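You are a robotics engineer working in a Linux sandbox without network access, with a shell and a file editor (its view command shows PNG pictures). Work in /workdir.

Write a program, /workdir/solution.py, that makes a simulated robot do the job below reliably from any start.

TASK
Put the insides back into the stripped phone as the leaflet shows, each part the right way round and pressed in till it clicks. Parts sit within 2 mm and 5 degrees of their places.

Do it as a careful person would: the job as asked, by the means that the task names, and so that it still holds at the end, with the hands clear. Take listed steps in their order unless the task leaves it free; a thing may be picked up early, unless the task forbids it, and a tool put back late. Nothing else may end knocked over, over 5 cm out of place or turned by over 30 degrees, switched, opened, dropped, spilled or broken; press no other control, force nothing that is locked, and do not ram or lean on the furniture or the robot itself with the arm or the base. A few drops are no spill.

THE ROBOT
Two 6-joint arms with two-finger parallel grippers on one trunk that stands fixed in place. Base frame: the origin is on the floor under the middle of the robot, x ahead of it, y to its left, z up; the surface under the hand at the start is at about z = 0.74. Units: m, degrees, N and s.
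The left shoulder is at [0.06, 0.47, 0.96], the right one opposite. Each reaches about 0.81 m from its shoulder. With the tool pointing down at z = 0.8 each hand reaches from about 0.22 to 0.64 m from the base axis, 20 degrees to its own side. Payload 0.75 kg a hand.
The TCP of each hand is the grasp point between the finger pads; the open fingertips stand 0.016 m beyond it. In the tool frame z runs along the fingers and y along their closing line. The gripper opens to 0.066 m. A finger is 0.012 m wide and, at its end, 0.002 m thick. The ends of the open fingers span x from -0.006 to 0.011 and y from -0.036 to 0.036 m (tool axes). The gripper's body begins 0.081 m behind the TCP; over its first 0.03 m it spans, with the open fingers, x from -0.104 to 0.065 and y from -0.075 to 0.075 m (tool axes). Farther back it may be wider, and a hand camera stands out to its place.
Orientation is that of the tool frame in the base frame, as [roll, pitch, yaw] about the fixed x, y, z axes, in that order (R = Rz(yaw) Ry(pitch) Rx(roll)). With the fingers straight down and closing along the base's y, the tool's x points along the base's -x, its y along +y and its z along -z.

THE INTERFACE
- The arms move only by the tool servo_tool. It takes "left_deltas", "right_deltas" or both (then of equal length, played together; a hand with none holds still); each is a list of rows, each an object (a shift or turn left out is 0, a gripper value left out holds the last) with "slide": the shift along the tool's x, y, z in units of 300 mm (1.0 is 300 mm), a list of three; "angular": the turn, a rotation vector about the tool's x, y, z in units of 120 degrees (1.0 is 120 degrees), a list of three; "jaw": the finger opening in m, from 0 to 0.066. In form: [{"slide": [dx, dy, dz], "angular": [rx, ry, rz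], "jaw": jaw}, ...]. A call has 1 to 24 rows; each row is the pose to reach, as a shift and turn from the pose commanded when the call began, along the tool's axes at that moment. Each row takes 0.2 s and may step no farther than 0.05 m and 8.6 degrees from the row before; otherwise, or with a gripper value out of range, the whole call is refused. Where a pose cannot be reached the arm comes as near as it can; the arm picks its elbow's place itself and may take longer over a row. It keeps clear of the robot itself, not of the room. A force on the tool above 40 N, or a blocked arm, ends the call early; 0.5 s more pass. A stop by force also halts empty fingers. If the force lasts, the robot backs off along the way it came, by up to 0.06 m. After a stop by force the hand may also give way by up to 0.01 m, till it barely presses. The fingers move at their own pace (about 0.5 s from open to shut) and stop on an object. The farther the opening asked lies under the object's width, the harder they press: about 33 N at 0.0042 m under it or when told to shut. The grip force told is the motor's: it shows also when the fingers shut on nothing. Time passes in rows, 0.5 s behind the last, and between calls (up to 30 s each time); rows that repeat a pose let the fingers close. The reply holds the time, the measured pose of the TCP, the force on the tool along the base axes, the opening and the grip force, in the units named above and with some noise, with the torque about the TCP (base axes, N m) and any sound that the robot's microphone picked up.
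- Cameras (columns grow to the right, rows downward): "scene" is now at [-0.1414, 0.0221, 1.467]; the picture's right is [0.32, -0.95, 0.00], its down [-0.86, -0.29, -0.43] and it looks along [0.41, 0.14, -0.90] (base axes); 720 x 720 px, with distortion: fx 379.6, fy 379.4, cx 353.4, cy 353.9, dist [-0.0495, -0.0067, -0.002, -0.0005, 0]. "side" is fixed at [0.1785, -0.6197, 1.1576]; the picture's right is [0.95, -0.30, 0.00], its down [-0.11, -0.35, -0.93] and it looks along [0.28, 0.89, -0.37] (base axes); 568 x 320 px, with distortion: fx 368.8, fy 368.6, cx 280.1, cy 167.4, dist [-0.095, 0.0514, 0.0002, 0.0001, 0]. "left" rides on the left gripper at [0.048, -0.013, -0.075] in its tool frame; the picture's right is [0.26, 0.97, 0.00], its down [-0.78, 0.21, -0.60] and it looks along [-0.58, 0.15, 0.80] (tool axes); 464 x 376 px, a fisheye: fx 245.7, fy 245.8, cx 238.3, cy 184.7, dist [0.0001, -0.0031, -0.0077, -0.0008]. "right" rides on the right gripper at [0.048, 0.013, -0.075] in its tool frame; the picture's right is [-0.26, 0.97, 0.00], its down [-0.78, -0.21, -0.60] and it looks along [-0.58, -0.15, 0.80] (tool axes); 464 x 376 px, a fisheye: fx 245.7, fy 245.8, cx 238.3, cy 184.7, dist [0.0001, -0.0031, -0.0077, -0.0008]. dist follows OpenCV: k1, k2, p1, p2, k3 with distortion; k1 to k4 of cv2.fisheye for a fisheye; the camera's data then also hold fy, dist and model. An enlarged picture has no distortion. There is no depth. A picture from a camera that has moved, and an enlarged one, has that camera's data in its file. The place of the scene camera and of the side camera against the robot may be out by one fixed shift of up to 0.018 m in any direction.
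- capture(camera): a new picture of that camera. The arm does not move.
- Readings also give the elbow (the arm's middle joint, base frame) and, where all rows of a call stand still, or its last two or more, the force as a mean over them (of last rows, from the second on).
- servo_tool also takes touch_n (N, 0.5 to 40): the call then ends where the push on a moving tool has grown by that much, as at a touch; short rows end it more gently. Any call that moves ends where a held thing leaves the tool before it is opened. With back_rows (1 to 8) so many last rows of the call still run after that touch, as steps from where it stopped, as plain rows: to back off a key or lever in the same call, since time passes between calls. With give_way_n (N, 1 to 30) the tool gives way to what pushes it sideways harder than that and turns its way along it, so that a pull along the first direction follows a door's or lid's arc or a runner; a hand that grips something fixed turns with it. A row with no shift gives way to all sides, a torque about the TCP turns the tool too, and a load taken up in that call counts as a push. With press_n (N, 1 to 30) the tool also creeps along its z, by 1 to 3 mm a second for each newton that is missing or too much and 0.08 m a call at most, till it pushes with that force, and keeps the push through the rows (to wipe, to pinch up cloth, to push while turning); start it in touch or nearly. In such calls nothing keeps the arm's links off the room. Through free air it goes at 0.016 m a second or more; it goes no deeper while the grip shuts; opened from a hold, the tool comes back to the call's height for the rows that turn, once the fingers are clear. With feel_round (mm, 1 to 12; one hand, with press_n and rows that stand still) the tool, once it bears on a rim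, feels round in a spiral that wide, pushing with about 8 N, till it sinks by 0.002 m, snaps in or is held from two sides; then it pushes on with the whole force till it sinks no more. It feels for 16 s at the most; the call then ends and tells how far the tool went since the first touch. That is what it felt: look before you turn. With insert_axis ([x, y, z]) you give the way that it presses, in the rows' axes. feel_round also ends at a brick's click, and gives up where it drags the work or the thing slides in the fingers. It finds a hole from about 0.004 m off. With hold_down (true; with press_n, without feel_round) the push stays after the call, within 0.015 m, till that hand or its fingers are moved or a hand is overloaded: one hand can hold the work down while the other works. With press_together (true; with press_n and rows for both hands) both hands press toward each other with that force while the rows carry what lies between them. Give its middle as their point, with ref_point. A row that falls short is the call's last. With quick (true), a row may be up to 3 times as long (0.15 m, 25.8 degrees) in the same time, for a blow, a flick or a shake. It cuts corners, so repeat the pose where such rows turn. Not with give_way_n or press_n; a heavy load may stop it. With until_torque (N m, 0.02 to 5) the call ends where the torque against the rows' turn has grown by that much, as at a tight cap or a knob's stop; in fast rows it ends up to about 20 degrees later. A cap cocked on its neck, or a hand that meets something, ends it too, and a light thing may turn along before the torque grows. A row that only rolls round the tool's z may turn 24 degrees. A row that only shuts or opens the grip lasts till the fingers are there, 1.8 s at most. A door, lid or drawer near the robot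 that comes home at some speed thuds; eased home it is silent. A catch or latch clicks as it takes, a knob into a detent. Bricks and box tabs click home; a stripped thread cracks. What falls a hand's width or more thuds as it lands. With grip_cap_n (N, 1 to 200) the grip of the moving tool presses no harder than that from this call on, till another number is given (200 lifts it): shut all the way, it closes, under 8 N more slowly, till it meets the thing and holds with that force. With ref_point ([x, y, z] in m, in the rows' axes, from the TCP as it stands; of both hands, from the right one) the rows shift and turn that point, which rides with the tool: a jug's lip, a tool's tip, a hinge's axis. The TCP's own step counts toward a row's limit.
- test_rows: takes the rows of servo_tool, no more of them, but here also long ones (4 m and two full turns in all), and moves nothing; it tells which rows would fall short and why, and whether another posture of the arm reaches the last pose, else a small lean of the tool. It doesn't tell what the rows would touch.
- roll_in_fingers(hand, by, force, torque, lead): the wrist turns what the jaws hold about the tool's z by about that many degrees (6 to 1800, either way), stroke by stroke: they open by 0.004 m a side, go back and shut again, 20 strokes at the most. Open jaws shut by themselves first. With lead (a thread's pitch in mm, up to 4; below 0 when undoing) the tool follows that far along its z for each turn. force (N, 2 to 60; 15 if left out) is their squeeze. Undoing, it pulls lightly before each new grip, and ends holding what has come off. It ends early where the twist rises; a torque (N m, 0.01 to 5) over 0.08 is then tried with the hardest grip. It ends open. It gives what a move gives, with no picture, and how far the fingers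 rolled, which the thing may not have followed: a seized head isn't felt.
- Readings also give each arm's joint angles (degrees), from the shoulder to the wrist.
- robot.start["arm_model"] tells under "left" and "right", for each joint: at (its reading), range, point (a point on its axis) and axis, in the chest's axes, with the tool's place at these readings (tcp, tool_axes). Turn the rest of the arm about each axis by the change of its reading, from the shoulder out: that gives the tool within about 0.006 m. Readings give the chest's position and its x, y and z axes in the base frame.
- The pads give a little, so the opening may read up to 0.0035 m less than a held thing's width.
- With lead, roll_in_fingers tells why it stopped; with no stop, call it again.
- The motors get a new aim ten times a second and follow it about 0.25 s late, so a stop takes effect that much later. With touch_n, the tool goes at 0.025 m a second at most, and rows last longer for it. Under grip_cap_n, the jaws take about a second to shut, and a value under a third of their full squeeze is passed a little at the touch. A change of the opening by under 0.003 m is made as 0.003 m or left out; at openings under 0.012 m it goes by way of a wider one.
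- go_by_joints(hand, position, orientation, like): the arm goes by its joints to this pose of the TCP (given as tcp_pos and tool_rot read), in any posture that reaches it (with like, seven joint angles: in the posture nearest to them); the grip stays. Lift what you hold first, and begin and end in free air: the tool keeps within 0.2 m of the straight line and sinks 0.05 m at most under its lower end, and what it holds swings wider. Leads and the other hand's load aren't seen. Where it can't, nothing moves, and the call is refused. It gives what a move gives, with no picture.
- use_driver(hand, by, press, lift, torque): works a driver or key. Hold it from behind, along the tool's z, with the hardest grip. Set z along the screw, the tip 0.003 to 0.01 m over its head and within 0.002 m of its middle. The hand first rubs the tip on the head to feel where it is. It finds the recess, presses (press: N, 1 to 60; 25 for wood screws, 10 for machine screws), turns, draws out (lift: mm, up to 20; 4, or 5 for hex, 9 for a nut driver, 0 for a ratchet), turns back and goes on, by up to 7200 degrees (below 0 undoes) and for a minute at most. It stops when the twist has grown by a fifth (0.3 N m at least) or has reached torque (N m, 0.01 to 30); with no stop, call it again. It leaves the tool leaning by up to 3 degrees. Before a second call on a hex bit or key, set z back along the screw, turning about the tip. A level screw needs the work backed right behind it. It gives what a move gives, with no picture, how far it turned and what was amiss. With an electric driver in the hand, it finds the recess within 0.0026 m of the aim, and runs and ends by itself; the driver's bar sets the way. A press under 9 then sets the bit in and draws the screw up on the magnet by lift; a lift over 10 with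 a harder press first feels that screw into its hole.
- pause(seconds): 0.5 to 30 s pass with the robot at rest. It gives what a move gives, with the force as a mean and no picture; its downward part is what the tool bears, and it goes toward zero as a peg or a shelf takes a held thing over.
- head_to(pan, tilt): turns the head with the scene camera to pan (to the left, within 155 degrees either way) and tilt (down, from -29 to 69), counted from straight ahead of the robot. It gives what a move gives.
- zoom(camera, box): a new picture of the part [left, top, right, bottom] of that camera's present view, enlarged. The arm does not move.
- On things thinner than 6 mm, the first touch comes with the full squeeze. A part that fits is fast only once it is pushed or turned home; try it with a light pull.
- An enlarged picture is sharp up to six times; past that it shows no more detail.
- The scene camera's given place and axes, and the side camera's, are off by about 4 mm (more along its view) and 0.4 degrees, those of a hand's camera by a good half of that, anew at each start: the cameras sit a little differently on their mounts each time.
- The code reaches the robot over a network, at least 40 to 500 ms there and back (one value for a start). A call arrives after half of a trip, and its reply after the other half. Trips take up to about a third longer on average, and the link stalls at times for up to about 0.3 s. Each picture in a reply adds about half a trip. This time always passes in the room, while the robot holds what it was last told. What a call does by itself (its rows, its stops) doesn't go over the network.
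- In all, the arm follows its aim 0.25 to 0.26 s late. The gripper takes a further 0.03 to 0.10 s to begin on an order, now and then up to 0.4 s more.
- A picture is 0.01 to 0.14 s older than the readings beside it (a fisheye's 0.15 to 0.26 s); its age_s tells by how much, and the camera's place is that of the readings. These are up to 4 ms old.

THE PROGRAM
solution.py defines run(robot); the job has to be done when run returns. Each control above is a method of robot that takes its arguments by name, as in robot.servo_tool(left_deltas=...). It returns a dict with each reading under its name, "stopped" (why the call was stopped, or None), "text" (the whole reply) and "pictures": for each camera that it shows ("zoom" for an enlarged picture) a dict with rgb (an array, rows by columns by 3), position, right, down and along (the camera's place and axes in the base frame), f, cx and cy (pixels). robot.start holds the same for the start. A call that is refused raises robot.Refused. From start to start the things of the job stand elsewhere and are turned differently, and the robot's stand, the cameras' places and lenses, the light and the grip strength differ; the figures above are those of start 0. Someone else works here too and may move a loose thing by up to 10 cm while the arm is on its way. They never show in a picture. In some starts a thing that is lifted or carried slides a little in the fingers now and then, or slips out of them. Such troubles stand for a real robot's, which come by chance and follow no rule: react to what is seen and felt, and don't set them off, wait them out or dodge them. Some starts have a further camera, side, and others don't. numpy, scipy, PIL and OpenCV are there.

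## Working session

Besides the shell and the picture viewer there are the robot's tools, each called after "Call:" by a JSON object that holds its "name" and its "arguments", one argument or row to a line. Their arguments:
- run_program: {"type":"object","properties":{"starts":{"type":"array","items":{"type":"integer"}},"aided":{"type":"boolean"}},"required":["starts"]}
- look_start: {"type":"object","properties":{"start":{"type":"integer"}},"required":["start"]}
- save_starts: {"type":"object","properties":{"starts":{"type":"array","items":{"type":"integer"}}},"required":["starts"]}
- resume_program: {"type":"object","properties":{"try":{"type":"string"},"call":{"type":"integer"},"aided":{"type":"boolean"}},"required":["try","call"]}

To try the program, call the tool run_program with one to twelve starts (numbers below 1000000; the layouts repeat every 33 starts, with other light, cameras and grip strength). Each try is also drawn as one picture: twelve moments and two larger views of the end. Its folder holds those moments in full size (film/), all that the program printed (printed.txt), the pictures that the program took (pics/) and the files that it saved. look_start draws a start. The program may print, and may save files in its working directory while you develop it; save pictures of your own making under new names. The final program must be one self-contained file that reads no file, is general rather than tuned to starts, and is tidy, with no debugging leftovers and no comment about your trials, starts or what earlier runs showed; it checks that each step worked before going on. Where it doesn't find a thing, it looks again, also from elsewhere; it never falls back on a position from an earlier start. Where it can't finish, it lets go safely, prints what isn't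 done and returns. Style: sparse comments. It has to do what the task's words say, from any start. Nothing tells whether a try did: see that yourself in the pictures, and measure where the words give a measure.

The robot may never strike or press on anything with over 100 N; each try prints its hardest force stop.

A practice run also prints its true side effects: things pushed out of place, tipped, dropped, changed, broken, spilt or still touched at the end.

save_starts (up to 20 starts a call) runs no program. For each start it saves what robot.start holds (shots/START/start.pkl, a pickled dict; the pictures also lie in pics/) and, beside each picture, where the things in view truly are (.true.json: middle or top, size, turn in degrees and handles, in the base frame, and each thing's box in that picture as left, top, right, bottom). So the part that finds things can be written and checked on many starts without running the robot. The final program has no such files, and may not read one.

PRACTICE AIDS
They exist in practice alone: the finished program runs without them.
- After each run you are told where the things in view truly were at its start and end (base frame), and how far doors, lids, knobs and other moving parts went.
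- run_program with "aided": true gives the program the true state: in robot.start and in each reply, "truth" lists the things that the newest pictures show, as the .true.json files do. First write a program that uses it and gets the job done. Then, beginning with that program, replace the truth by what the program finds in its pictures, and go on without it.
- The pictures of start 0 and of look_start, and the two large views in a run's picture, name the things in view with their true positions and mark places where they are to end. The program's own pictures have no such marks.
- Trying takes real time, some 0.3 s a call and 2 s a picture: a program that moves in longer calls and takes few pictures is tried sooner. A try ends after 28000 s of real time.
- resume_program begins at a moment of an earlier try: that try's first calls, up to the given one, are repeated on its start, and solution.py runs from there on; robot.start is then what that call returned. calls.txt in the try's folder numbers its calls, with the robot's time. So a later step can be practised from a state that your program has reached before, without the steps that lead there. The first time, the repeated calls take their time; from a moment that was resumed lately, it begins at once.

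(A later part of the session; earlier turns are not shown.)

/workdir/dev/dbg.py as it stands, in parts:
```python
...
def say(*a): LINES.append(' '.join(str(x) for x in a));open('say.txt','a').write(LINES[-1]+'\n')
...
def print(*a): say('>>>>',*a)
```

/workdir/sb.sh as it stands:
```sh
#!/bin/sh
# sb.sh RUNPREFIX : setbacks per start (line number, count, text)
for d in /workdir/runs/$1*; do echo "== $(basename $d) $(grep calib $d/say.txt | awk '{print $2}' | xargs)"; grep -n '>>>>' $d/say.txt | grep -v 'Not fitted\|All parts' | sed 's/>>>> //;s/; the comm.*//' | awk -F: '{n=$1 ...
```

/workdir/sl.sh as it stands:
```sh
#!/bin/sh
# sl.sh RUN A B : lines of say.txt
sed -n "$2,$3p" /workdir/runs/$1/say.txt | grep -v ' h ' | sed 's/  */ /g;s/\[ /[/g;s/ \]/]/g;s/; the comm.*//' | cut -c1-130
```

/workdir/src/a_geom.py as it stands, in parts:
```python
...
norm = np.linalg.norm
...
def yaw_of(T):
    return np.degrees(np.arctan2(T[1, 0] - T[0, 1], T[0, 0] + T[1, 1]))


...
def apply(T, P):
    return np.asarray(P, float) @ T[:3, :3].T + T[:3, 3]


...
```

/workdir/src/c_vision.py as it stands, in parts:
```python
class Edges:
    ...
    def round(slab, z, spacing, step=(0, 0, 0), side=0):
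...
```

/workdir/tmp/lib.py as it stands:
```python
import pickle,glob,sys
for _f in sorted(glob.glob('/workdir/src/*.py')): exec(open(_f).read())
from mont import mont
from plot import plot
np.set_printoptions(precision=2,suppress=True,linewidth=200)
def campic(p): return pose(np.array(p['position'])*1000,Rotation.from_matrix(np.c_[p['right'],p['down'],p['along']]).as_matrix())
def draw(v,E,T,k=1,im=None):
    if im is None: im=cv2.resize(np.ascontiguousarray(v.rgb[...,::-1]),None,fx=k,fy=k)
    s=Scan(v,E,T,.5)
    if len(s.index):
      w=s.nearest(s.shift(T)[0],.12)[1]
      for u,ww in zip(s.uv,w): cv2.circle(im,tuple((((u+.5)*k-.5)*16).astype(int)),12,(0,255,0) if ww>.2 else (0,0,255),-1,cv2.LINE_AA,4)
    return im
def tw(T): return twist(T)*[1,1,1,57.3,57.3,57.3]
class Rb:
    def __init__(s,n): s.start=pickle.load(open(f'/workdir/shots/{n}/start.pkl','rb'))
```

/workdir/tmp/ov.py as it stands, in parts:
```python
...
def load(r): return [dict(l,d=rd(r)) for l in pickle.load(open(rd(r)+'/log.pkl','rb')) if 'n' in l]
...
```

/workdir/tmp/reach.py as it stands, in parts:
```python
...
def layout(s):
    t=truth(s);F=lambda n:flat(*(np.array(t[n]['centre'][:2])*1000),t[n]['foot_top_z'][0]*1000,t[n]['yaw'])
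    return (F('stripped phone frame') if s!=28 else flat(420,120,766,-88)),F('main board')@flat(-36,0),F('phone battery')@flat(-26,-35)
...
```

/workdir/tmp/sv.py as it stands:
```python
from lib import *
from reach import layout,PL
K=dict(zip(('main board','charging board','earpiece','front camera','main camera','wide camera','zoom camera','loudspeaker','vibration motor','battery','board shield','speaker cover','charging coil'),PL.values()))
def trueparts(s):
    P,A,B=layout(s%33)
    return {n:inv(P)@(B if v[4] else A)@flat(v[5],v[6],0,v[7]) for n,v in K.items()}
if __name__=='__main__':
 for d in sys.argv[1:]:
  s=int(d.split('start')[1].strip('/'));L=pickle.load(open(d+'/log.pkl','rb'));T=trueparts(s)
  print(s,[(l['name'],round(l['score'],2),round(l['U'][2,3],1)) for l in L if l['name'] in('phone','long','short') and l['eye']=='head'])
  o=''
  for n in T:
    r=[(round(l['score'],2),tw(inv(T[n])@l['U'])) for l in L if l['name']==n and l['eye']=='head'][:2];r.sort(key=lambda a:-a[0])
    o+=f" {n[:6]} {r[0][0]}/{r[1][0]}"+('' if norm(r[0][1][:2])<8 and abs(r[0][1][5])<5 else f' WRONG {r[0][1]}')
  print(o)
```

```bash
cd /workdir; cat runs/035_start63/say.txt
```

```text
(0, 0, 0, 0, 0, 0) [-0.12  0.35  0.91 -0.28 -0.2  -0.1 ] [0.03 0.04 0.09 0.07 0.08 0.15]
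    [-3  2  3  5 -1  5  0  5 -7  2  4  5  3  3  3  4  3  3 -4 -5 -4 -4  2  4] [0.04 0.02 0.05 0.01 0.17 0.08]
None [-0.14  0.43  0.81 -0.23 -0.13 -0.13] [0.03 0.15 0.31 0.08 0.24 0.08]
    [ 0  1  2  2  2  5  4  2  5  6  1  3  3 -5 -6 -6 -5 -5 -5 -6 -4 -6 -4 -4] [0.09 0.02 0.12 0.14 0.27 0.1 ]
(0, 0, 1, 0, 0, 0) [-0.11  0.37  0.95 -0.25 -0.27 -0.2 ] [0.04 0.04 0.15 0.11 0.11 0.08]
    [ 2  2  3  4  4 -3 -3 -3 -2 -2 -2 -2 -2 -3  1  2  1  1  1  1  6  5  4  4] [0.05 0.03 0.11 0.11 0.18 0.08]
(0, -5, 10, 0, -5, 0) [-0.15  0.4   0.89 -0.18 -0.18 -0.12] [0.05 0.07 0.21 0.08 0.21 0.11]
    [-1  3 -2 -2  2  2  2  0  5  6  2  1  5  3 -4 -4 -4 -4 -4 -4  5  2  0 -1] [0.05 0.02 0.16 0.09 0.17 0.04]
(0, 5, -10, 0, 5, 0) [-0.13  0.4   0.92 -0.22 -0.21 -0.12] [0.03 0.05 0.12 0.09 0.08 0.17]
    [ 0  5  4  4  1  0  1  1  1  1  0  0  0 -5 -5 -5 -3 -2 -1 -2 -2 -6 -5 -4] [0.07 0.02 0.03 0.11 0.13 0.1 ]
(0, 0, 0, 0, 10, 0) [-0.14  0.34  0.95 -0.26 -0.19 -0.24] [0.03 0.04 0.08 0.07 0.06 0.1 ]
    [-1 -1 -1  1  2  6  3  0  0  4  1 -2  0 -3 -6 -2 -6 -6 -6 -6 -6 -6 -4 -6] [0.07 0.01 0.12 0.14 0.25 0.09]
(15, 15, 15, 15, 15, 15) [-0.1   0.39  0.91 -0.29 -0.19 -0.09] [0.02 0.08 0.11 0.05 0.09 0.11]
    [ 3  4  5  5  5 -4 -3 -3 -6 -7 -7 -7 -7 -6  1 -1  0 -2 -1  0 -3  1  0  0] [0.07 0.02 0.03 0.07 0.15 0.07]
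t: 320.9
left_tcp_pos: [0.6115, 0.3586, 0.8634]
left_tool_rot: [179.7, -0.3, -180.0]
left_ft_force: [-7.6, 2.1, -0.8]
left_moment: [0.0, -0.11, 0.03]
left_gripper_width: 0.066
left_gripper_force: 0.1
left_joint angles: [11.5, 49.7, 0.0, 49.0, -0.2, 81.7, 11.5]
left_elbow: [0.3219, 0.417, 1.1089]
right_tcp_pos: [0.3229, -0.4711, 0.9998]
right_tool_rot: [-179.9, 0.8, 180.0]
right_ft_force: [2.0, 0.2, 0.5]
right_moment: [0.01, 0.04, -0.02]
right_gripper_width: 0.066
right_gripper_force: 0.1
right_joint angles: [-0.2, -17.4, 0.0, 119.8, -0.1, 76.8, -0.2]
right_elbow: [0.0271, -0.4702, 1.264]
chest position: [-0.0, -0.0001, 0.9601]
chest axes: [[1.0, 0.0, 0.0], [0.0, 1.0, 0.0], [0.0, 0.0, 1.0]]
head pan, tilt: [16.1, 43.8]
```

```bash
cd /workdir; ./sb.sh 028; grep -h released runs/028*/say.txt | sed 's/.*\[//;s/\]//' | python3 -c "
import sys,numpy as np
a=np.array([l.split() for l in sys.stdin],float);a=a[np.abs(a[:,:2]).max(1)<10];print(len(a));print(np.percentile(np.abs(a),[50,80,90,95,100],axis=0).round(2))"
```

```text
== 028_start34 0.89 0.94
== 028_start40 0.93 0.94
262 x1  vibration motor  it isn't where it was
423 x1  speaker cover  the grip missed
432 x1  speaker cover  stopped (left hand)  the held thing left the tool
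442 x1  speaker cover  stopped (left hand)  the force on the tool passed its limit at 40 N (the readings are from after the stop)
455 x1  speaker cover  it isn't where it was
480 x11  speaker cover  no hand can carry it
== 028_start44 0.97 0.71
225 x1  zoom camera  it found no way there; nothing moved
254 x1  zoom camera  it isn't where it was thought to be
263 x1  zoom camera  it found no way there; nothing moved
287 x1  zoom camera  it isn't where it was thought to be
296 x1  zoom camera  it found no way there; nothing moved
320 x1  zoom camera  it isn't where it was thought to be
329 x1  zoom camera  it found no way there; nothing moved
353 x1  zoom camera  it isn't where it was thought to be
362 x2  zoom camera  it found no way there; nothing moved
415 x1  zoom camera  it isn't where it was thought to be
424 x1  zoom camera  it found no way there; nothing moved
448 x1  zoom camera  it isn't where it was thought to be
457 x1  zoom camera  it found no way there; nothing moved
481 x1  zoom camera  it isn't where it was thought to be
490 x1  zoom camera  it found no way there; nothing moved
== 028_start45 0.8
349 x3  speaker cover  the grip missed
== 028_start50 0.73 0.6
89 x1  charging board  it isn't where it was thought to be
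225 x1  zoom camera  it lies beside its seat
253 x1  zoom camera  it didn't click
295 x1  loudspeaker  the grip missed
301 x1  loudspeaker  it isn't where it was
337 x8  loudspeaker  it isn't where it was thought to be
376 x1  loudspeaker  the grip missed
380 x1  loudspeaker  it isn't where it was thought to be
386 x1  loudspeaker  the grip missed
390 x1  loudspeaker  it isn't where it was thought to be
396 x2  loudspeaker  the grip missed
== 028_start55 0.93 0.72
259 x1  vibration motor  stopped (right hand)  the force on the tool passed its limit at 40 N (the readings are from after the sto
260 x1  right hand  out of reach
293 x15  vibration motor  no hand can carry it
== 028_start58 0.87 0.94
96 x1  charging board  stopped (right hand)  the force on the tool passed its limit at 76 N (the readings are from after the stop)
109 x14  charging board  it didn't click
== 028_start62 0.81
230 x1  vibration motor  it found no way there; nothing moved
257 x1  vibration motor  it isn't where it was thought to be
402 x1  board shield  the phone's edges aren't where they should be
422 x1  board shield  stopped (left hand)  the held thing left the tool
426 x1  board shield  it isn't where it was thought to be
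== 028_start63 0.92 0.72
184 x1  main camera  it lies beside its seat
188 x1  main camera  it isn't where it was thought to be
236 x1  wide camera  it lies beside its seat
394 x1  battery  it has moved
398 x1  battery  it isn't where it was thought to be
407 x2  battery  it isn't where it was
450 x1  battery  it has moved
455 x1  battery  it isn't where it was thought to be
462 x1  battery  it has moved
467 x1  battery  it isn't where it was thought to be
474 x1  battery  it has moved
479 x1  battery  it isn't where it was thought to be
486 x2  battery  it has moved
502 x1  battery  it isn't where it was
521 x2  battery  it isn't where it was thought to be
537 x1  battery  the grip missed
== 028_start65 0.97 0.93
110 x2  charging board  it didn't click
129 x1  charging board  it lies beside its seat
133 x1  charging board  it isn't where it was thought to be
141 x1  charging board  it has moved
145 x1  charging board  it isn't where it was thought to be
152 x4  charging board  the grip missed
175 x1  charging board  it isn't where it was thought to be
302 x1  wide camera  it isn't where it was thought to be
99
[[0.12 0.11 1.   0.   0.   0.13]
 [0.18 0.17 1.   0.   0.   0.18]
 [0.2  0.2  1.   0.   0.   0.22]
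 [0.22 0.22 1.   0.   0.   0.31]
 [1.21 0.86 1.   0.   0.   1.01]]
```

```bash
cd /workdir; ./sl.sh 028_start34 1 135; cat tmp/kal.py; cat tmp/pl.py
```

```text
## PICK main board l yaw-90 lean10 off0 h-0.3 gap10 cost0.0 to [-45. -9.5 5.9] t 1.6 real 55
 calib 0.89 [-41.02 -10.87 90.51]
 v14 l long r35 s0.96 [-0.15 -2.25 -14.11 -0.75 -1.46 1.36]
 v15 l long r35 s0.95 [-0.31 0.7 0.22 0.08 -0.08 0.22]
 v16 l main b r12 s0.74 [0.07 0. -0.1 -0.09 0.09 0.12]
 v17 l main b r4 s0.80 [-0.33 -0.01 0.07 0.02 0.1 0.12]
 v18 l main b r2 s0.78 [0.26 -0.02 0.05 0.05 0.03 -0.01]
 grip 33.1 13.6
 held [0.51 0.41 0.21 0.17 0.19 -0.19] call 52
 v19 l phone r35 s0.85 [-0.68 0.48 0.3 -0.3 0.1 -0.34]
 v20 l main b r2 s0.75 [-0.55 0.01 0.01 -0.01 -0.04 0.07]
 v21 l frame r2 s0.93 [-0.01 -0.06 -0.03 -0.01 0.13 0.1]
 settle 29 [-0.04 0.19 -0.97 0.49 0.49 0.15]
 v23 l main b r2 s0.77 [0.02 -0.03 0. 0.02 0.02 -0.]
 v24 l frame r2 s0.91 [-0.11 -0.1 0.25 -0.03 0.02 0.03]
 v26 l main b r2 s0.78 [-0.02 0.05 0.02 -0.11 0. 0.01]
 v27 l frame r2 s0.90 [0.25 0.03 -0.39 0. 0.03 0.02]
 == released [-0.15 -0.06 1. 0. 0. -0.25]
 PRESS
 v29 l phone r35 s0.84 [-0.56 0.44 0.22 -0.44 -0.09 -0.06]
 v30 l frame r2 s0.89 [0.2 -0.24 -0.05 0.4 0.08 0.11]
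 v32 l main b r4 s0.73 [-0.29 -0.11 0.01 0.07 -0.12 -0.26]
 F [3. -3.9 11.9] at [-0. -0. -0.62]
 F [2.6 -1.1 12.] at [-0.08 -0.24 -0.53]
 !! call 104 t 157.4 ['heard: snap'] 0.0
 F [5.1 -5.5 19.7] at [-0.23 -0.73 -1.34]
 F [-2.9 3.2 1.3] at [-0.92 -1.53 -0.85]
 == click True
## PICK charging board r yaw0 lean15 off0 h-0.4 gap10 cost0.1 to [67. 0. 5.9] t 3.7 real 164
 calib 0.94 [-44.22 12.45 90.23]
 v41 r short r35 s0.95 [-1.08 -3.84 -14.54 1.34 -0.2 0.11]
 v42 r short r35 s0.94 [-0.66 0.08 0.27 0.16 -0.02 0.08]
 v43 r chargi r12 s0.78 [0.33 0.04 -0.39 -0. 0.01 0.02]
 v44 r chargi r4 s0.80 [0.27 -0.1 0.24 -0.05 0.02 0.08]
 v45 r chargi r2 s0.78 [0.13 0.08 0.06 -0.04 0.01 0.02]
 grip 53.2 14.6
 held [0.05 0.16 0.14 0.12 0.11 -0.06] call 184
 v46 r phone r35 s0.91 [-0.68 1.55 0.1 0.17 0.02 -0.1]
 v47 r chargi r2 s0.73 [0.12 -0.24 -0. -0.03 -0.07 0.2]
 v48 r frame r2 s0.95 [0.43 0.41 -0.12 -0.3 0.24 0.16]
 v50 r chargi r2 s0.70 [-0.02 -0.03 0. 0.03 -0.16 -0.02]
 v51 r frame r2 s0.93 [-0. -0.02 0.13 -0.12 0.07 -0.]
 settle 18 [0.1 -0.03 -0.11 -0.28 0.26 0.19]
 v53 r chargi r2 s0.68 [-0.01 -0. 0. -0.02 -0.09 0.01]
 v54 r frame r2 s0.92 [0.06 -0.09 -0.14 -0.06 0.01 -0.06]
 == released [-0.09 -0.02 1. 0. 0. -0.13]
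 PRESS
 v56 r phone r35 s0.84 [-0.57 -0.29 0.47 0.43 -0.29 -0.]
 v57 r frame r2 s0.88 [0.56 0.2 -0.18 -0.19 0.18 0.14]
 v59 r chargi r4 s0.81 [-0.17 0.04 0. -0.03 0.04 -0.46]
 !! call 190 t 279.9 ['heard: snap'] 0.0
 F [3.4 2.2 11.7] at [0.43 0.45 -1.06]
 F [-5.3 -3.7 0.1] at [1.17 -0.24 -0.68]
 == click True
## PICK front camera l yaw180 lean10 off0 h0.3 gap10 cost0.0 to [-68.5 -22. 5.9] t 168.5 real 253
 v60 l long r35 s0.94 [2.96 0.44 1.15 -0.05 -0.25 -0.02]
 v61 l front r12 s0.66 [-0.18 -0.46 -0.75 -0.11 0.17 0.01]
 v62 l front r4 s0.68 [0.05 0.01 0.47 -0.13 -0.05 0.11]
 v63 l front r2 s0.68 [0.03 -0.14 0.05 -0.19 -0.06 -0.05]
 grip 15.2 14.7
 held [0.34 -0.54 0.03 -0.35 -0.58 -0.35] call 271
 v64 l phone r35 s0.87 [-1.19 -0.43 0.85 -0.34 0.54 -0.39]
 v65 l front r2 s0.71 [-0.32 0.39 0.01 -0.04 0.1 0.68]
 v66 l frame r2 s0.92 [-0.27 -0.52 -0.38 0.05 -0.33 0.21]
 v68 l front r2 s0.71 [0.02 0.04 0.01 -0.02 0.08 0.03]
 v69 l frame r2 s0.91 [0.16 -0.14 -0.13 0.11 -0.06 0.06]
 settle 29 [0.23 1.02 -0.05 0.01 0.38 -0.04]
 v71 l front r2 s0.71 [-0.03 -0.01 0.01 -0.01 0.21 0.04]
 v72 l frame r2 s0.88 [-0.15 -0.18 0.02 -0.03 0.01 0.17]
 v74 l front r2 s0.71 [0.01 -0. 0.01 -0.01 0.01 -0.06]
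 v75 l frame r2 s0.94 [-0.09 -0.29 0.05 -0.08 0.02 -0.03]
 == released [0.16 0.2 1. 0. 0. -0.14]
 PRESS
 v77 l phone r35 s0.82 [0.07 0.76 -0.13 -0.18 0.08 -0.27]
 v78 l frame r2 s0.91 [-0.17 -0.56 0.4 0.17 -0.04 0.39]
 v80 l front r4 s0.77 [0.01 0.37 -0. -0.03 0.01 -0.44]
 !! call 267 t 387.8 ['heard: snap'] 0.0
 F [1.7 -0.9 9.4] at [-0.61 -0.76 -1.84]
 F [-2.8 1.2 2.4] at [-0.98 -1.65 -1.56]
 == click True
## PICK earpiece l yaw-90 lean10 off0 h2.2 gap10 cost0.0 to [-68.5 1. 5.9] t 391.1 real 332
 v81 l long r35 s0.95 [-0.04 0.92 -2.02 0.86 -0.34 0.06]
 v82 l earpie r12 s0.77 [0.49 -0.15 0.05 -0.08 -0.48 0.18]
 v83 l earpie r4 s0.74 [-0.52 0.29 0.04 0.11 -0.26 0.22]
 v84 l earpie r2 s0.74 [0.04 0.25 0.15 0.14 0.01 0.02]
 grip 8.0 23.2
 held [0.12 0.69 0.03 0.89 -0.31 0.06] call 371
 v85 l phone r35 s0.84 [-1.34 -1.19 -0.21 0.41 0.12 -0.21]
 v86 l earpie r2 s0.86 [-0.2 -0.87 -0.01 0.11 0.1 0.07]
 v87 l frame r2 s0.87 [-0.02 0.18 0.17 -0.58 0.22 0.18]
 v89 l earpie r2 s0.86 [0.02 0.01 -0.01 0.26 0.08 0.15]
 v90 l frame r2 s0.87 [0.22 -0.05 0.25 -0.02 -0.02 -0.01]
 settle 24 [0.05 0.07 0.29 -0.32 0.59 -0.05]
 v92 l earpie r2 s0.86 [-0.01 0.02 -0. 0.17 0.07 0.04]
 v93 l frame r2 s0.88 [0.15 -0.03 -0.1 -0.04 -0.01 -0.04]
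 == released [-0.09 0.01 1. 0. 0. 0.13]
 PRESS
 v95 l phone r35 s0.84 [0.01 -0.12 0.66 0.64 0.14 -0.16]
 v96 l frame r2 s0.89 [-0.06 0.28 -0.55 -0.56 -0.08 0.29]
 v98 l earpie r4 s0.80 [-0.12 -0.35 0.01 0.01 0.11 0.]
 !! call 349 t 500.1 ['heard: snap'] 0.0
 F [3.1 -3.8 10.5] at [0.03 -0.36 -1.84]
from ov import *
from scipy.optimize import least_squares
ARM={h:Arm(Rb(0),h) for h in('left','right')}
def obs(r,hand):
    O=[];A=ARM[hand];seen=set()
    for l in load(r):
        if l['eye']==hand and l['name'] in('frame','phone','long','short') and l['score']>{'phone':.74,'frame':.7}.get(l['name'],.92) and l['first'] not in seen:
            seen.add(l['first']);q=A.solve(l['tip'])
            if q is None: continue
            if O and O[-1]['name']==l['name'] and np.abs(O[-1]['q']-q).max()<.03: continue
            O.append(dict(q=q,name=l['name'],X=inv(l['T'])@inv(l['mount']),W=l['W'],n=l['n'],tip=l['tip']))
    return O
def feats(A,q):
    T,ax,pt=A.links(q)
    com=[(pt[1]+pt[2])/2,(pt[2]+pt[4])/2,apply(T,(0,0,130))];m=[1.,1.1,1.]
    tq=[sum(-m[k]*np.cross(ax[j],com[k]-pt[j])[2] for k in range(k0,3))/1000 for j,k0 in((1,0),(2,1),(3,2),(4,2))]
    return np.array(tq)
def test(r,hand,mode):
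    A=ARM[hand];O=obs(r,hand)
    if len(O)<14: return
    P0=levelled(next(o['tip']@inv(o['X']) for o in O if o['name'] in('frame','phone')))
    def res(x):
        R=[]
        for o in O:
            q=o['q']+np.radians(x[:6]);
            if 'g' in mode: q[1:5]+=np.radians(x[24:28]*feats(A,o['q']))
            if 's' in mode: q+=np.radians(x[28:34]*(o['q']-O[0]['q']))
            T=inv(P0@untwist(x[6:12]*S))@A.links(q)[0]@untwist(x[12:18]*S)
            W=o['W']@({'long':flat(x[18],x[19],0,x[20]),'short':flat(x[21],x[22],0,x[23])}.get(o['name'],np.eye(4)))
            U=W@o['X'];R.append(np.r_[(U-T)[:3,3],np.degrees(rotvec(U@inv(T)))])
        return np.array(R)
    S=np.r_[1,1,1,np.radians([1,1,1])]
    sd=np.r_[[2]*6,15,15,15,.3,.3,.5,2,2,2,.5,.5,.5,3,3,.5,3,3,.5,2,2,3,3,[1]*6]
    s=least_squares(lambda x:np.r_[(res(x)/[.5,.5,.5,.2,.2,.2]).ravel(),x/sd],np.zeros(34),loss='soft_l1',max_nfev=12)
    print(r,hand,mode,len(O),res(s.x).std(0),'| q',s.x[:6],'g',s.x[24:28] if 'g' in mode else '',s.x[28:] if 's' in mode else '')
if __name__=='__main__':
  for r in('028_start34','028_start65','028_start45','028_start40'):
    for mode in('','g','gs'): test(r,'left',mode)
  test('028_start34','right','')
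from sv import *
import time
def bench(s):
    B=Bench(Rb(s));P,A,C=layout(s)
    for h in (*B.hands,B.head): h.frame=P
    B.loose=trueparts(s);B.rests={RESTS[0]:flat(z=-8.3)@inv(P)@A,RESTS[1]:flat(z=-8.3)@inv(P)@C}
    return B
def ms(m): return f'{m.hand.hand[0]}{yaw_of(m.T):.0f}/{m.grasp.lean}/{m.grasp.offset:.0f}={m.cost:.1f}'+('>'+ms(m.then) if hasattr(m,'then') else '')
if __name__=='__main__':
 for s in map(int,sys.argv[1:]):
    B=bench(s);o='';t=time.time()
    for n in PLACES:
        try: o+=f' {n[:2]}{n.split()[-1][:2]}:'+ms(B.route(n))
        except Setback: o+=f' {n}:NONE'
        del B.loose[n];B.seated[n]=seat(n)
    print(s,round(time.time()-t),o)
```

```bash
cd /workdir; for a in "028_start50 205 225" "028_start63 166 184" "028_start63 219 236" "028_start45 341 372"; do echo "-- $a"; ./sl.sh $a | grep -v 'frame\|phone'; done
```

```text
-- 028_start50 205 225
 == click True
## PICK zoom camera l yaw0 lean10 off0 h2.8 gap10 cost0.0 to [-34.5 24.5 5.9] t 513.2 real 462
 v147 l long r35 s0.94 [5.06 -2.17 0. -0.72 -0.04 -0.23]
 v148 l zoom c r12 s0.73 [0.25 0.29 0.21 -0.01 0.23 -0.17]
 v149 l zoom c r4 s0.68 [-0.19 0.08 0.6 -0.17 0.07 -0.]
 v150 l zoom c r2 s0.69 [0.07 0.2 -0.14 0.27 -0.06 0.04]
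 grip 17.3 12.6
 held [-0.27 0.09 -0.17 0.03 0.21 0.44] call 660
 v152 l zoom c r2 s0.65 [0.62 0. 0. 0.01 -0.15 -0.29]
 v155 l zoom c r2 s0.67 [-0.01 -0.01 0. 0.01 -0.14 0.02]
 v158 l zoom c r2 s0.68 [0.01 -0. 0. 0. -0.06 -0.02]
 == released [-0.14 -0.11 1. 0. 0. 0.03]
 PRESS
 v164 l zoom c r4 s0.72 [0.17 -0.11 0. -0.02 -0.06 -4.47]
>>>> zoom camera: it lies beside its seat
-- 028_start63 166 184
 grip 17.2 12.6
 held [0.2 -0.2 0.04 0.01 -0.57 -0.56] call 597
 v118 l main c r2 s0.67 [0. 0.15 0. -0. -0.15 0.74]
 settle 20 [0.41 -0.1 0.29 0.31 0.31 -0.33]
 v121 l main c r2 s0.68 [0.01 -0.01 0. -0.02 -0.1 -0.04]
 settle 29 [0.36 -0.31 0.76 0.39 0.24 -0.3]
 v124 l main c r2 s0.67 [0.01 0.01 0. -0.01 -0.08 0.]
 v127 l main c r2 s0.68 [0. -0.01 0. -0.02 -0.03 -0.02]
 == released [0.1 -0. 1. 0. 0. -0.18]
 PRESS
 v133 l main c r4 s0.76 [-0.47 -0.1 0. -0.04 0.12 5.11]
>>>> main camera: it lies beside its seat
-- 028_start63 219 236
 v159 l wide c r2 s0.67 [0.15 0.23 0.01 -0.03 0.13 0.76]
 v162 l wide c r2 s0.68 [-0.02 -0.01 0.01 -0.03 0.09 -0.01]
 settle 29 [-0.57 -0.02 0.25 0.21 0.19 -0.]
 v165 l wide c r2 s0.68 [-0. 0. 0.01 -0.03 0.04 -0.01]
 v168 l wide c r2 s0.67 [-0. -0. 0.01 -0.03 0.06 0.01]
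 v171 l wide c r2 s0.68 [0. 0. 0.01 -0.02 0.03 0.01]
 == released [0.05 0.05 1. 0. 0. 0.02]
 PRESS
 v177 l wide c r4 s0.74 [-0.04 -0.36 0.01 -0.06 0.22 10.05]
>>>> wide camera: it lies beside its seat
-- 028_start45 341 372
 F [-0.1 0.8 3.4] at [-0.39 -0.41 -0.65]
 == click True
## PICK speaker cover l yaw180 lean10 off0 h-0.7 gap10 cost0.0 to [60. 0. 8.8] t 1004.9 real 849
 v249 l short r35 s0.94 [-0.13 3.1 2.12 -0.77 0.37 -1.01]
 v250 l speake r12 s0.81 [-0.08 -0.42 0.93 0.11 0.14 -0.11]
 v251 l speake r4 s0.81 [-0.05 0.2 -0.23 0.13 0.17 0.14]
 v252 l speake r2 s0.80 [0.12 0.25 -0.02 0.07 0.07 0.07]
 grip 37.5 0.0
>>>> speaker cover: the grip missed
## PICK speaker cover l yaw180 lean10 off0 h-0.7 gap10 cost0.0 to [60. 0. 8.8] t 1032.9 real 863
 v253 l short r35 s0.94 [-0.09 -0.11 0.1 0.03 -0.02 -0.07]
 v254 l speake r12 s0.80 [1.01 6.6 0.19 0.02 0.08 0.58]
 settle 24 [-0.53 0.52 -0.67 -0.04 0.34 -0.12]
 v255 l speake r4 s0.79 [-0.19 0.06 -0.39 0.02 0.07 0.1]
 v256 l speake r2 s0.80 [0.23 0.18 0.04 -0.01 0.02 0.12]
>>>> speaker cover: the grip missed
## PICK speaker cover l yaw180 lean10 off0 h-0.7 gap10 cost0.0 to [60. 0. 8.8] t 1072.4 real 882
 v257 l short r35 s0.94 [-0.29 -0.32 -0.18 -0.05 0. -0.14]
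 v258 l speake r12 s0.78 [0.24 2.45 0.38 0.06 0.06 -0.41]
 v259 l speake r4 s0.80 [0.08 0.25 -0.04 0.01 0.03 0.22]
 settle 29 [-0.35 0.89 -1.01 0.63 0.53 -0.15]
 v260 l speake r2 s0.80 [0.14 0.22 -0.07 -0. -0.02 0.08]
>>>> speaker cover: the grip missed
## PICK speaker cover l yaw180 lean10 off0 h-0.7 gap10 cost0.0 to [60. 0. 8.8] t 1119.6 real 907
 v261 l short r35 s0.94 [0.16 0.34 0.14 0.04 -0.06 -0.05]
 v262 l speake r12 s0.79 [-0.1 -0.05 0.15 0.04 0.03 -0.16]
 v263 l speake r4 s0.79 [-0.06 0.07 -0.35 -0.01 0.01 0.25]
 settle 16 [0.34 0.08 0.13 0.22 0.35 -0.2]
 v264 l speake r2 s0.80 [-0.12 -0.07 -0.08 -0.04 -0.01 0.09]
 grip 55.2 13.9
 held [-0.21 0.27 0.05 -0.39 0.23 -0.09] call 1305
```

```bash
cd /workdir; cat > tmp/zc.py <<'E'
import glob,re,sys
for d in sorted(glob.glob('/workdir/runs/'+sys.argv[1]+'*')):
    o=[];name=None
    for l in open(d+'/say.txt'):
        if l.startswith('## PICK'): name=l.split()[2][:2]+l.split()[3][:1]
        m=re.match(r'\s+v\d+ ([lr]) ',l)
        if m: h=m[1]
        if 'calib' in l: o.append(re.sub(r'\s+',' ',l.strip())[6:])
        if l.strip().startswith('F '): z=l.split('[')[-1].replace(']','').split()[-1]
        if 'click True' in l: o.append(f'{h}{float(z):.1f}')
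    print(d[-2:],*o)
E
python3 tmp/zc.py 028
```

```text
34 0.89 [-41.02 -10.87 90.51] l-0.8 0.94 [-44.22 12.45 90.23] r-0.7 l-1.6 l-1.7 l-1.0 l-1.4 l-1.0 r-1.2 r-1.9 r-0.6 l-0.6 r-0.7 l-0.1
40 0.93 [-44.64 -12.74 94.22] l-1.1 0.94 [-45.06 13.27 90.99] l-0.8 l-1.5 l-0.6 l-1.6 l-1.2 l-1.4 l-1.1 l-1.0 l-0.8 l-0.7
44 0.97 [-45.2 -10.72 93.96] l-1.2 0.71 [-44.24 13.93 93.02] r-0.9 l-1.4 l-1.4 l-1.7 l0.1
45 0.8 [-41.4 -14.98 90.21] l-0.8 l-1.1 l-1.2 l-1.4 l-1.1 l-1.5 l-1.4 l-1.0 l-1.2 l-0.7 l-0.7 l-0.9 l-1.1
50 0.73 [-46.78 -11.41 96.07] l-0.7 l-0.6 l-1.3 l-1.1 l-1.1 l-1.1 l-1.0 0.6 [-44.33 11.38 93.1 ] r-0.7
55 0.93 [-43.65 -9.77 92.17] l-1.3 0.72 [-38.75 11.79 85.01] l-0.3 l-1.3 l-1.2 l-1.2 l-1.0 l-1.2
58 0.87 [-48.25 -12.63 93.85] l-1.2 0.94 [-44.43 13. 93.48]
62 0.81 [-45. -11.18 94.69] l-1.1 l-1.1 l-1.6 l-1.8 l-1.4 l-1.0 l-0.9 l-1.6 l-1.2 l-1.4 l-0.6 l-1.3 l-1.2
63 0.92 [-46.37 -12.26 95.53] l-1.1 0.72 [-42.41 13. 89.49] l-0.2 l-1.4 l-1.2 l-1.0 l-1.2 l-0.9 l-0.9 l-1.1
65 0.97 [-46.36 -11.69 89.62] l-0.9 0.93 [-46.52 12.54 94.28] l-0.3 l-1.4 l-1.7 l-1.3 l-1.4 l-1.3 l-0.2 l-1.3 l-1.4 l1.5 r-0.2 l-1.0
```

```bash
cd /workdir/tmp; cat lay.py sv.py ov.py | head -70; ls ../shots | xargs; cat > q4.py <<'E'
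from ov import *
from sv import *
for s in (34,40,58,65,44,50,55,62,45,63):
    l=[l for l in load(f'028_start{s}') if l['name']=='phone' and l['eye']=='head'][-2];P=layout(s-33)[0]
    print(s,l['U'][:2,3],round(yaw_of(l['U'])),P[:2,3],round(yaw_of(P)))
for s in range(33):
    P=layout(s)[0];b=apply(P,(9.5,0,0))[:2];print(s,round(min(norm(b-(60,470)),norm(b-(60,-470)))),end='; ')
E
python3 q4.py
```

```text
import json,glob,pickle,numpy as np
def truth(s):
    t={}
    for f in glob.glob(f'/workdir/shots/{s}/pics/*.true.json'):
        for th in json.load(open(f))['things']:
            if th['name'] not in t or 'size' in th: t[th['name']]=th
    return t
if __name__=='__main__':
  rel={}
  for s in range(33):
    t=truth(s)
    d=pickle.load(open(f'shots/{s}/start.pkl','rb'))
    o=f'{s:2d} '
    for n in ['stripped phone frame','long parts rest','short parts rest']:
        th=t.get(n)
        o+=f" {th['centre']} {th.get('yaw')}" if th else ' none'
    print(o,len(t),d['left_tcp_pos'],d['right_tcp_pos'],d['head pan, tilt'],'side' in d['pictures'],[n for n in t if 'size' not in t[n]])
    for n,th in t.items():
        if 'size' not in th: print('    ',th)
        if 'rest' in n or 'frame' in n or 'yaw' not in th or sum('rest' in k for k in t)<2: continue
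        r=min([t[k] for k in t if 'rest' in k],key=lambda r:np.hypot(*(np.array(r['centre'])-th['centre'])[:2]))
        a=np.radians(r['yaw']);R=np.array([[np.cos(a),-np.sin(a)],[np.sin(a),np.cos(a)]])
        rel.setdefault(n,[]).append([*(R.T@(np.array(th['centre'])-r['centre'])[:2]*1000),th['yaw']-r['yaw'],(th['foot_top_z'][1]-th['foot_top_z'][0])*1000,(th['foot_top_z'][0]-r['foot_top_z'][0])*1000])
  for n,v in rel.items(): print(n,len(v),np.mean(v,0).round(2),np.std(v,0).round(2))
from lib import *
from reach import layout,PL
K=dict(zip(('main board','charging board','earpiece','front camera','main camera','wide camera','zoom camera','loudspeaker','vibration motor','battery','board shield','speaker cover','charging coil'),PL.values()))
def trueparts(s):
    P,A,B=layout(s%33)
    return {n:inv(P)@(B if v[4] else A)@flat(v[5],v[6],0,v[7]) for n,v in K.items()}
if __name__=='__main__':
 for d in sys.argv[1:]:
  s=int(d.split('start')[1].strip('/'));L=pickle.load(open(d+'/log.pkl','rb'));T=trueparts(s)
  print(s,[(l['name'],round(l['score'],2),round(l['U'][2,3],1)) for l in L if l['name'] in('phone','long','short') and l['eye']=='head'])
  o=''
  for n in T:
    r=[(round(l['score'],2),tw(inv(T[n])@l['U'])) for l in L if l['name']==n and l['eye']=='head'][:2];r.sort(key=lambda a:-a[0])
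    o+=f" {n[:6]} {r[0][0]}/{r[1][0]}"+('' if norm(r[0][1][:2])<8 and abs(r[0][1][5])<5 else f' WRONG {r[0][1]}')
  print(o)
from lib import *
MOD={**PARTS,'phone':PHONE,'frame':FRAME,'long':RESTS[0],'short':RESTS[1]}
def rd(r): return glob.glob(f'/workdir/runs/{r}*')[0]
def load(r): return [dict(l,d=rd(r)) for l in pickle.load(open(rd(r)+'/log.pkl','rb')) if 'n' in l]
def view(l):
    v=View(dict(rgb=cv2.imread(f"{l['d']}/v{l['n']:03d}.png")[...,::-1],f=l['f'],cx=l['c'][0],cy=l['c'][1]))
    if l['mount'] is not None:
        for side in (-1,1): v.cover(apply(inv(l['mount']),np.vstack([finger(side,l['w'],up) for up in (0,65)])),2+.003*v.f)
    return v
def oth(l): return [(MOD[n],T) for n,T in l['others']]
def grid(ims,cols,size,name='m'):
    ims=[cv2.resize(i,(size,size),interpolation=cv2.INTER_AREA) for i in ims];ims+=[0*ims[0]]*(-len(ims)%cols)
    cv2.imwrite(f'/workdir/tmp/{name}.png',np.vstack([np.hstack(ims[i:i+cols]) for i in range(0,len(ims),cols)]))
def pic(l,T=None,k=1):
    v=view(l);T=l['T'] if T is None else T;v.rgb=(255*(v.rgb/255)**.7).astype(np.uint8)
    im=draw(v,MOD[l['name']].visible(T,oth(l)),T,k);cv2.putText(im,f"{l['n']} {l['name']} {l['score']:.2f}",(4,14),0,.5,(0,255,255));return im
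if __name__=='__main__':
    L={l['n']:l for l in load(sys.argv[1])};ns=list(map(int,sys.argv[2:]))
    grid([pic(L[n]) for n in ns],min(3,len(ns)),464)
0 1 10 11 12 13 14 15 16 17 18 19 2 20 21 22 23 24 25 26 27 28 29 3 30 31 32 4 5 6 7 8 9
34 [532.2   12.86] -95 [531.  13.] -96
40 [552.24 140.62] -88 [564. 135.] -88
58 [534.82  73.98] -94 [532.  61.] -94
65 [555.91  81.41] -90 [550.  74.] -90
44 [538.95  67.75] -90 [536.  77.] -90
50 [362.47  85.16] -95 [362.  92.] -95
55 [595.75 125.48] -87 [403. 123.] -87
62 [443.38 179.52] -83 [449. 164.] -83
45 [379.23 160.46] -89 [532. 121.] -88
63 [557.75 123.69] -88 [562. 133.] -88
0 517; 1 662; 2 538; 3 590; 4 486; 5 527; 6 554; 7 611; 8 523; 9 533; 10 597; 11 623; 12 593; 13 553; 14 581; 15 535; 16 695; 17 491; 18 589; 19 610; 20 554; 21 572; 22 495; 23 523; 24 593; 25 630; 26 505; 27 660; 28 509; 29 502; 30 610; 31 590; 32 636; 
```

```bash
cd /workdir; ./sl.sh 028_start55 246 262; ./sl.sh 028_start62 394 403; cat tmp/ov2.py
```

```text
 F [5.9 -2.4 11.2] at [-0.79 0.1 -1.08]
 F [-2.7 0.8 8.4] at [-0.68 0.22 -1.17]
 == click True
## PICK vibration motor r yaw-90 lean25 off3 h0.3 gap10 cost6.2 to [50. -150. -19.] t 210.8 real 686
 v179 r short r35 s0.91 [6.41 -3.91 -12.96 -2.14 -2.96 -0.2]
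 v180 r vibrat r12 s0.78 [0.38 -0.23 0.77 0. 0.1 -0.24]
 v181 r vibrat r4 s0.78 [0.41 0.12 0.23 0.02 -0.19 -0.11]
 v182 r vibrat r2 s0.75 [-0.06 -0.03 0.22 0.01 -0.19 0.09]
 grip 12.2 16.0
 held [-0.27 -0.15 0.48 0.75 -0.3 0.63] call 1041
 v183 r phone r35 s0.44 [-15. 2.5 20.63 -0.85 -2.78 -5.36]
 v184 r short r35 s0.90 [7.57 16.02 -16.92 0.29 -0.16 -1.35]
 !! call 869 t 904.0 [] stopped (right hand): the force on the tool passed its limit 12.2
>>>> vibration motor: stopped (right hand): the force on the tool passed its limit at 40 N (the readings are from after the stop)
>>>> right hand: out of reach
 v268 l board r12 s0.73 [0.05 -0.12 0.09 0.07 0.02 0.14]
 v269 l board r4 s0.73 [0.13 0.01 -0.02 0.16 0.01 0.04]
 v270 l board r2 s0.77 [0.17 0.15 0.08 0.14 -0.03 -0.16]
 grip 31.2 13.8
 held [0.64 -0.06 0.05 0.45 0.13 -0.35] call 1275
 v271 l phone r35 s0.65 [0.99 1.06 -3.65 1.29 3.95 0.34]
 v272 l board r2 s0.78 [-0.64 0.39 -0. -0.2 0.02 0.43]
 v273 l frame r2 s0.36 [0.75 0.45 1.86 -0.09 1.04 0.57]
>>>> board shield: the phone's edges aren't where they should be
 feel [26.76 -120.34 -12.71]
from ov import *
ims=[]
for a in sys.argv[1:]:
    r,ns=a.split(':');L={l['n']:l for l in load(r)};ims+=[pic(L[int(n)]) for n in ns.split(',')]
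grid(ims,min(3,len(ims)),420)
```

View /workdir/shots/16/pics/000_scene.png

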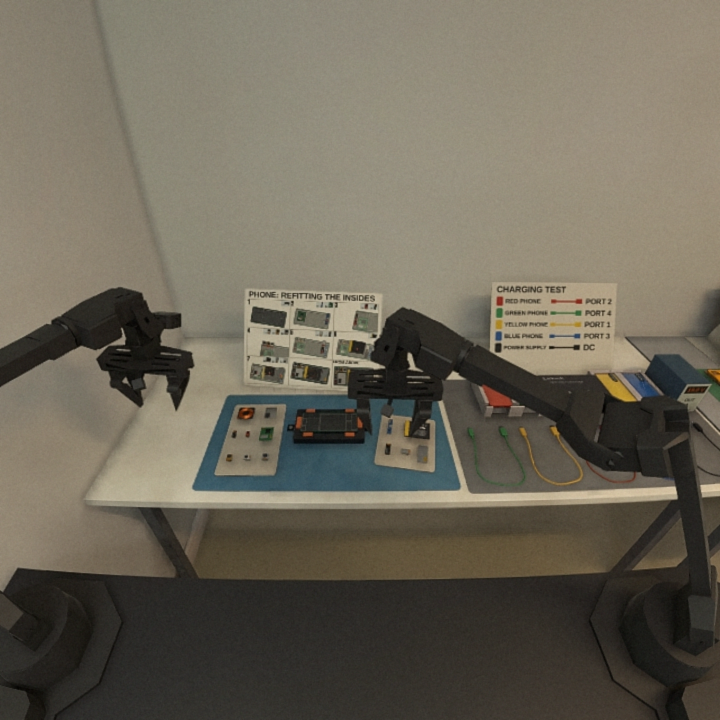

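```bash
cd /workdir; ls shots/16/pics runs/028_start63/film; cat tmp/mont.py; grep -h -B8 'click True' runs/028*/say.txt | grep -v ' v[0-9]\|settle' | awk '/ F /{n++} /click True/{print n-1;n=0} /^--/{n=0}' | sort | uniq -c
```

```text
runs/028_start63/film:
00_0s.png
01_45s.png
02_114s.png
03_176s.png
04_272s.png
05_514s.png
06_634s.png
07_865s.png
08_1065s.png
09_1310s.png
10_1790s.png
11_1977s.png

shots/16/pics:
000_left.json
000_left.png
000_left.true.json
000_right.json
000_right.png
000_right.true.json
000_scene.json
000_scene.png
000_scene.true.json
000_side.json
000_side.png
000_side.true.json
import sys,cv2,numpy as np
def mont(ims,cols,size=None,out='/workdir/tmp/m.png'):
    if size: ims=[cv2.resize(i,(size,int(size*i.shape[0]/i.shape[1])),interpolation=cv2.INTER_AREA) for i in ims]
    H=max(i.shape[0] for i in ims);W=max(i.shape[1] for i in ims)
    rows=(len(ims)+cols-1)//cols
    o=np.zeros((rows*H,cols*W,3),np.uint8)
    for k,i in enumerate(ims):
        if i.ndim==2: i=cv2.cvtColor(i,cv2.COLOR_GRAY2BGR)
        o[k//cols*H:k//cols*H+i.shape[0],k%cols*W:k%cols*W+i.shape[1]]=i
    cv2.imwrite(out,o)
if __name__=='__main__':
    mont([cv2.imread(f) for f in sys.argv[4:]],int(sys.argv[2]),int(sys.argv[3]),'/workdir/tmp/'+sys.argv[1]+'.png')
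     22 1
     33 2
     27 3
      8 4
      2 5
      2 6
```

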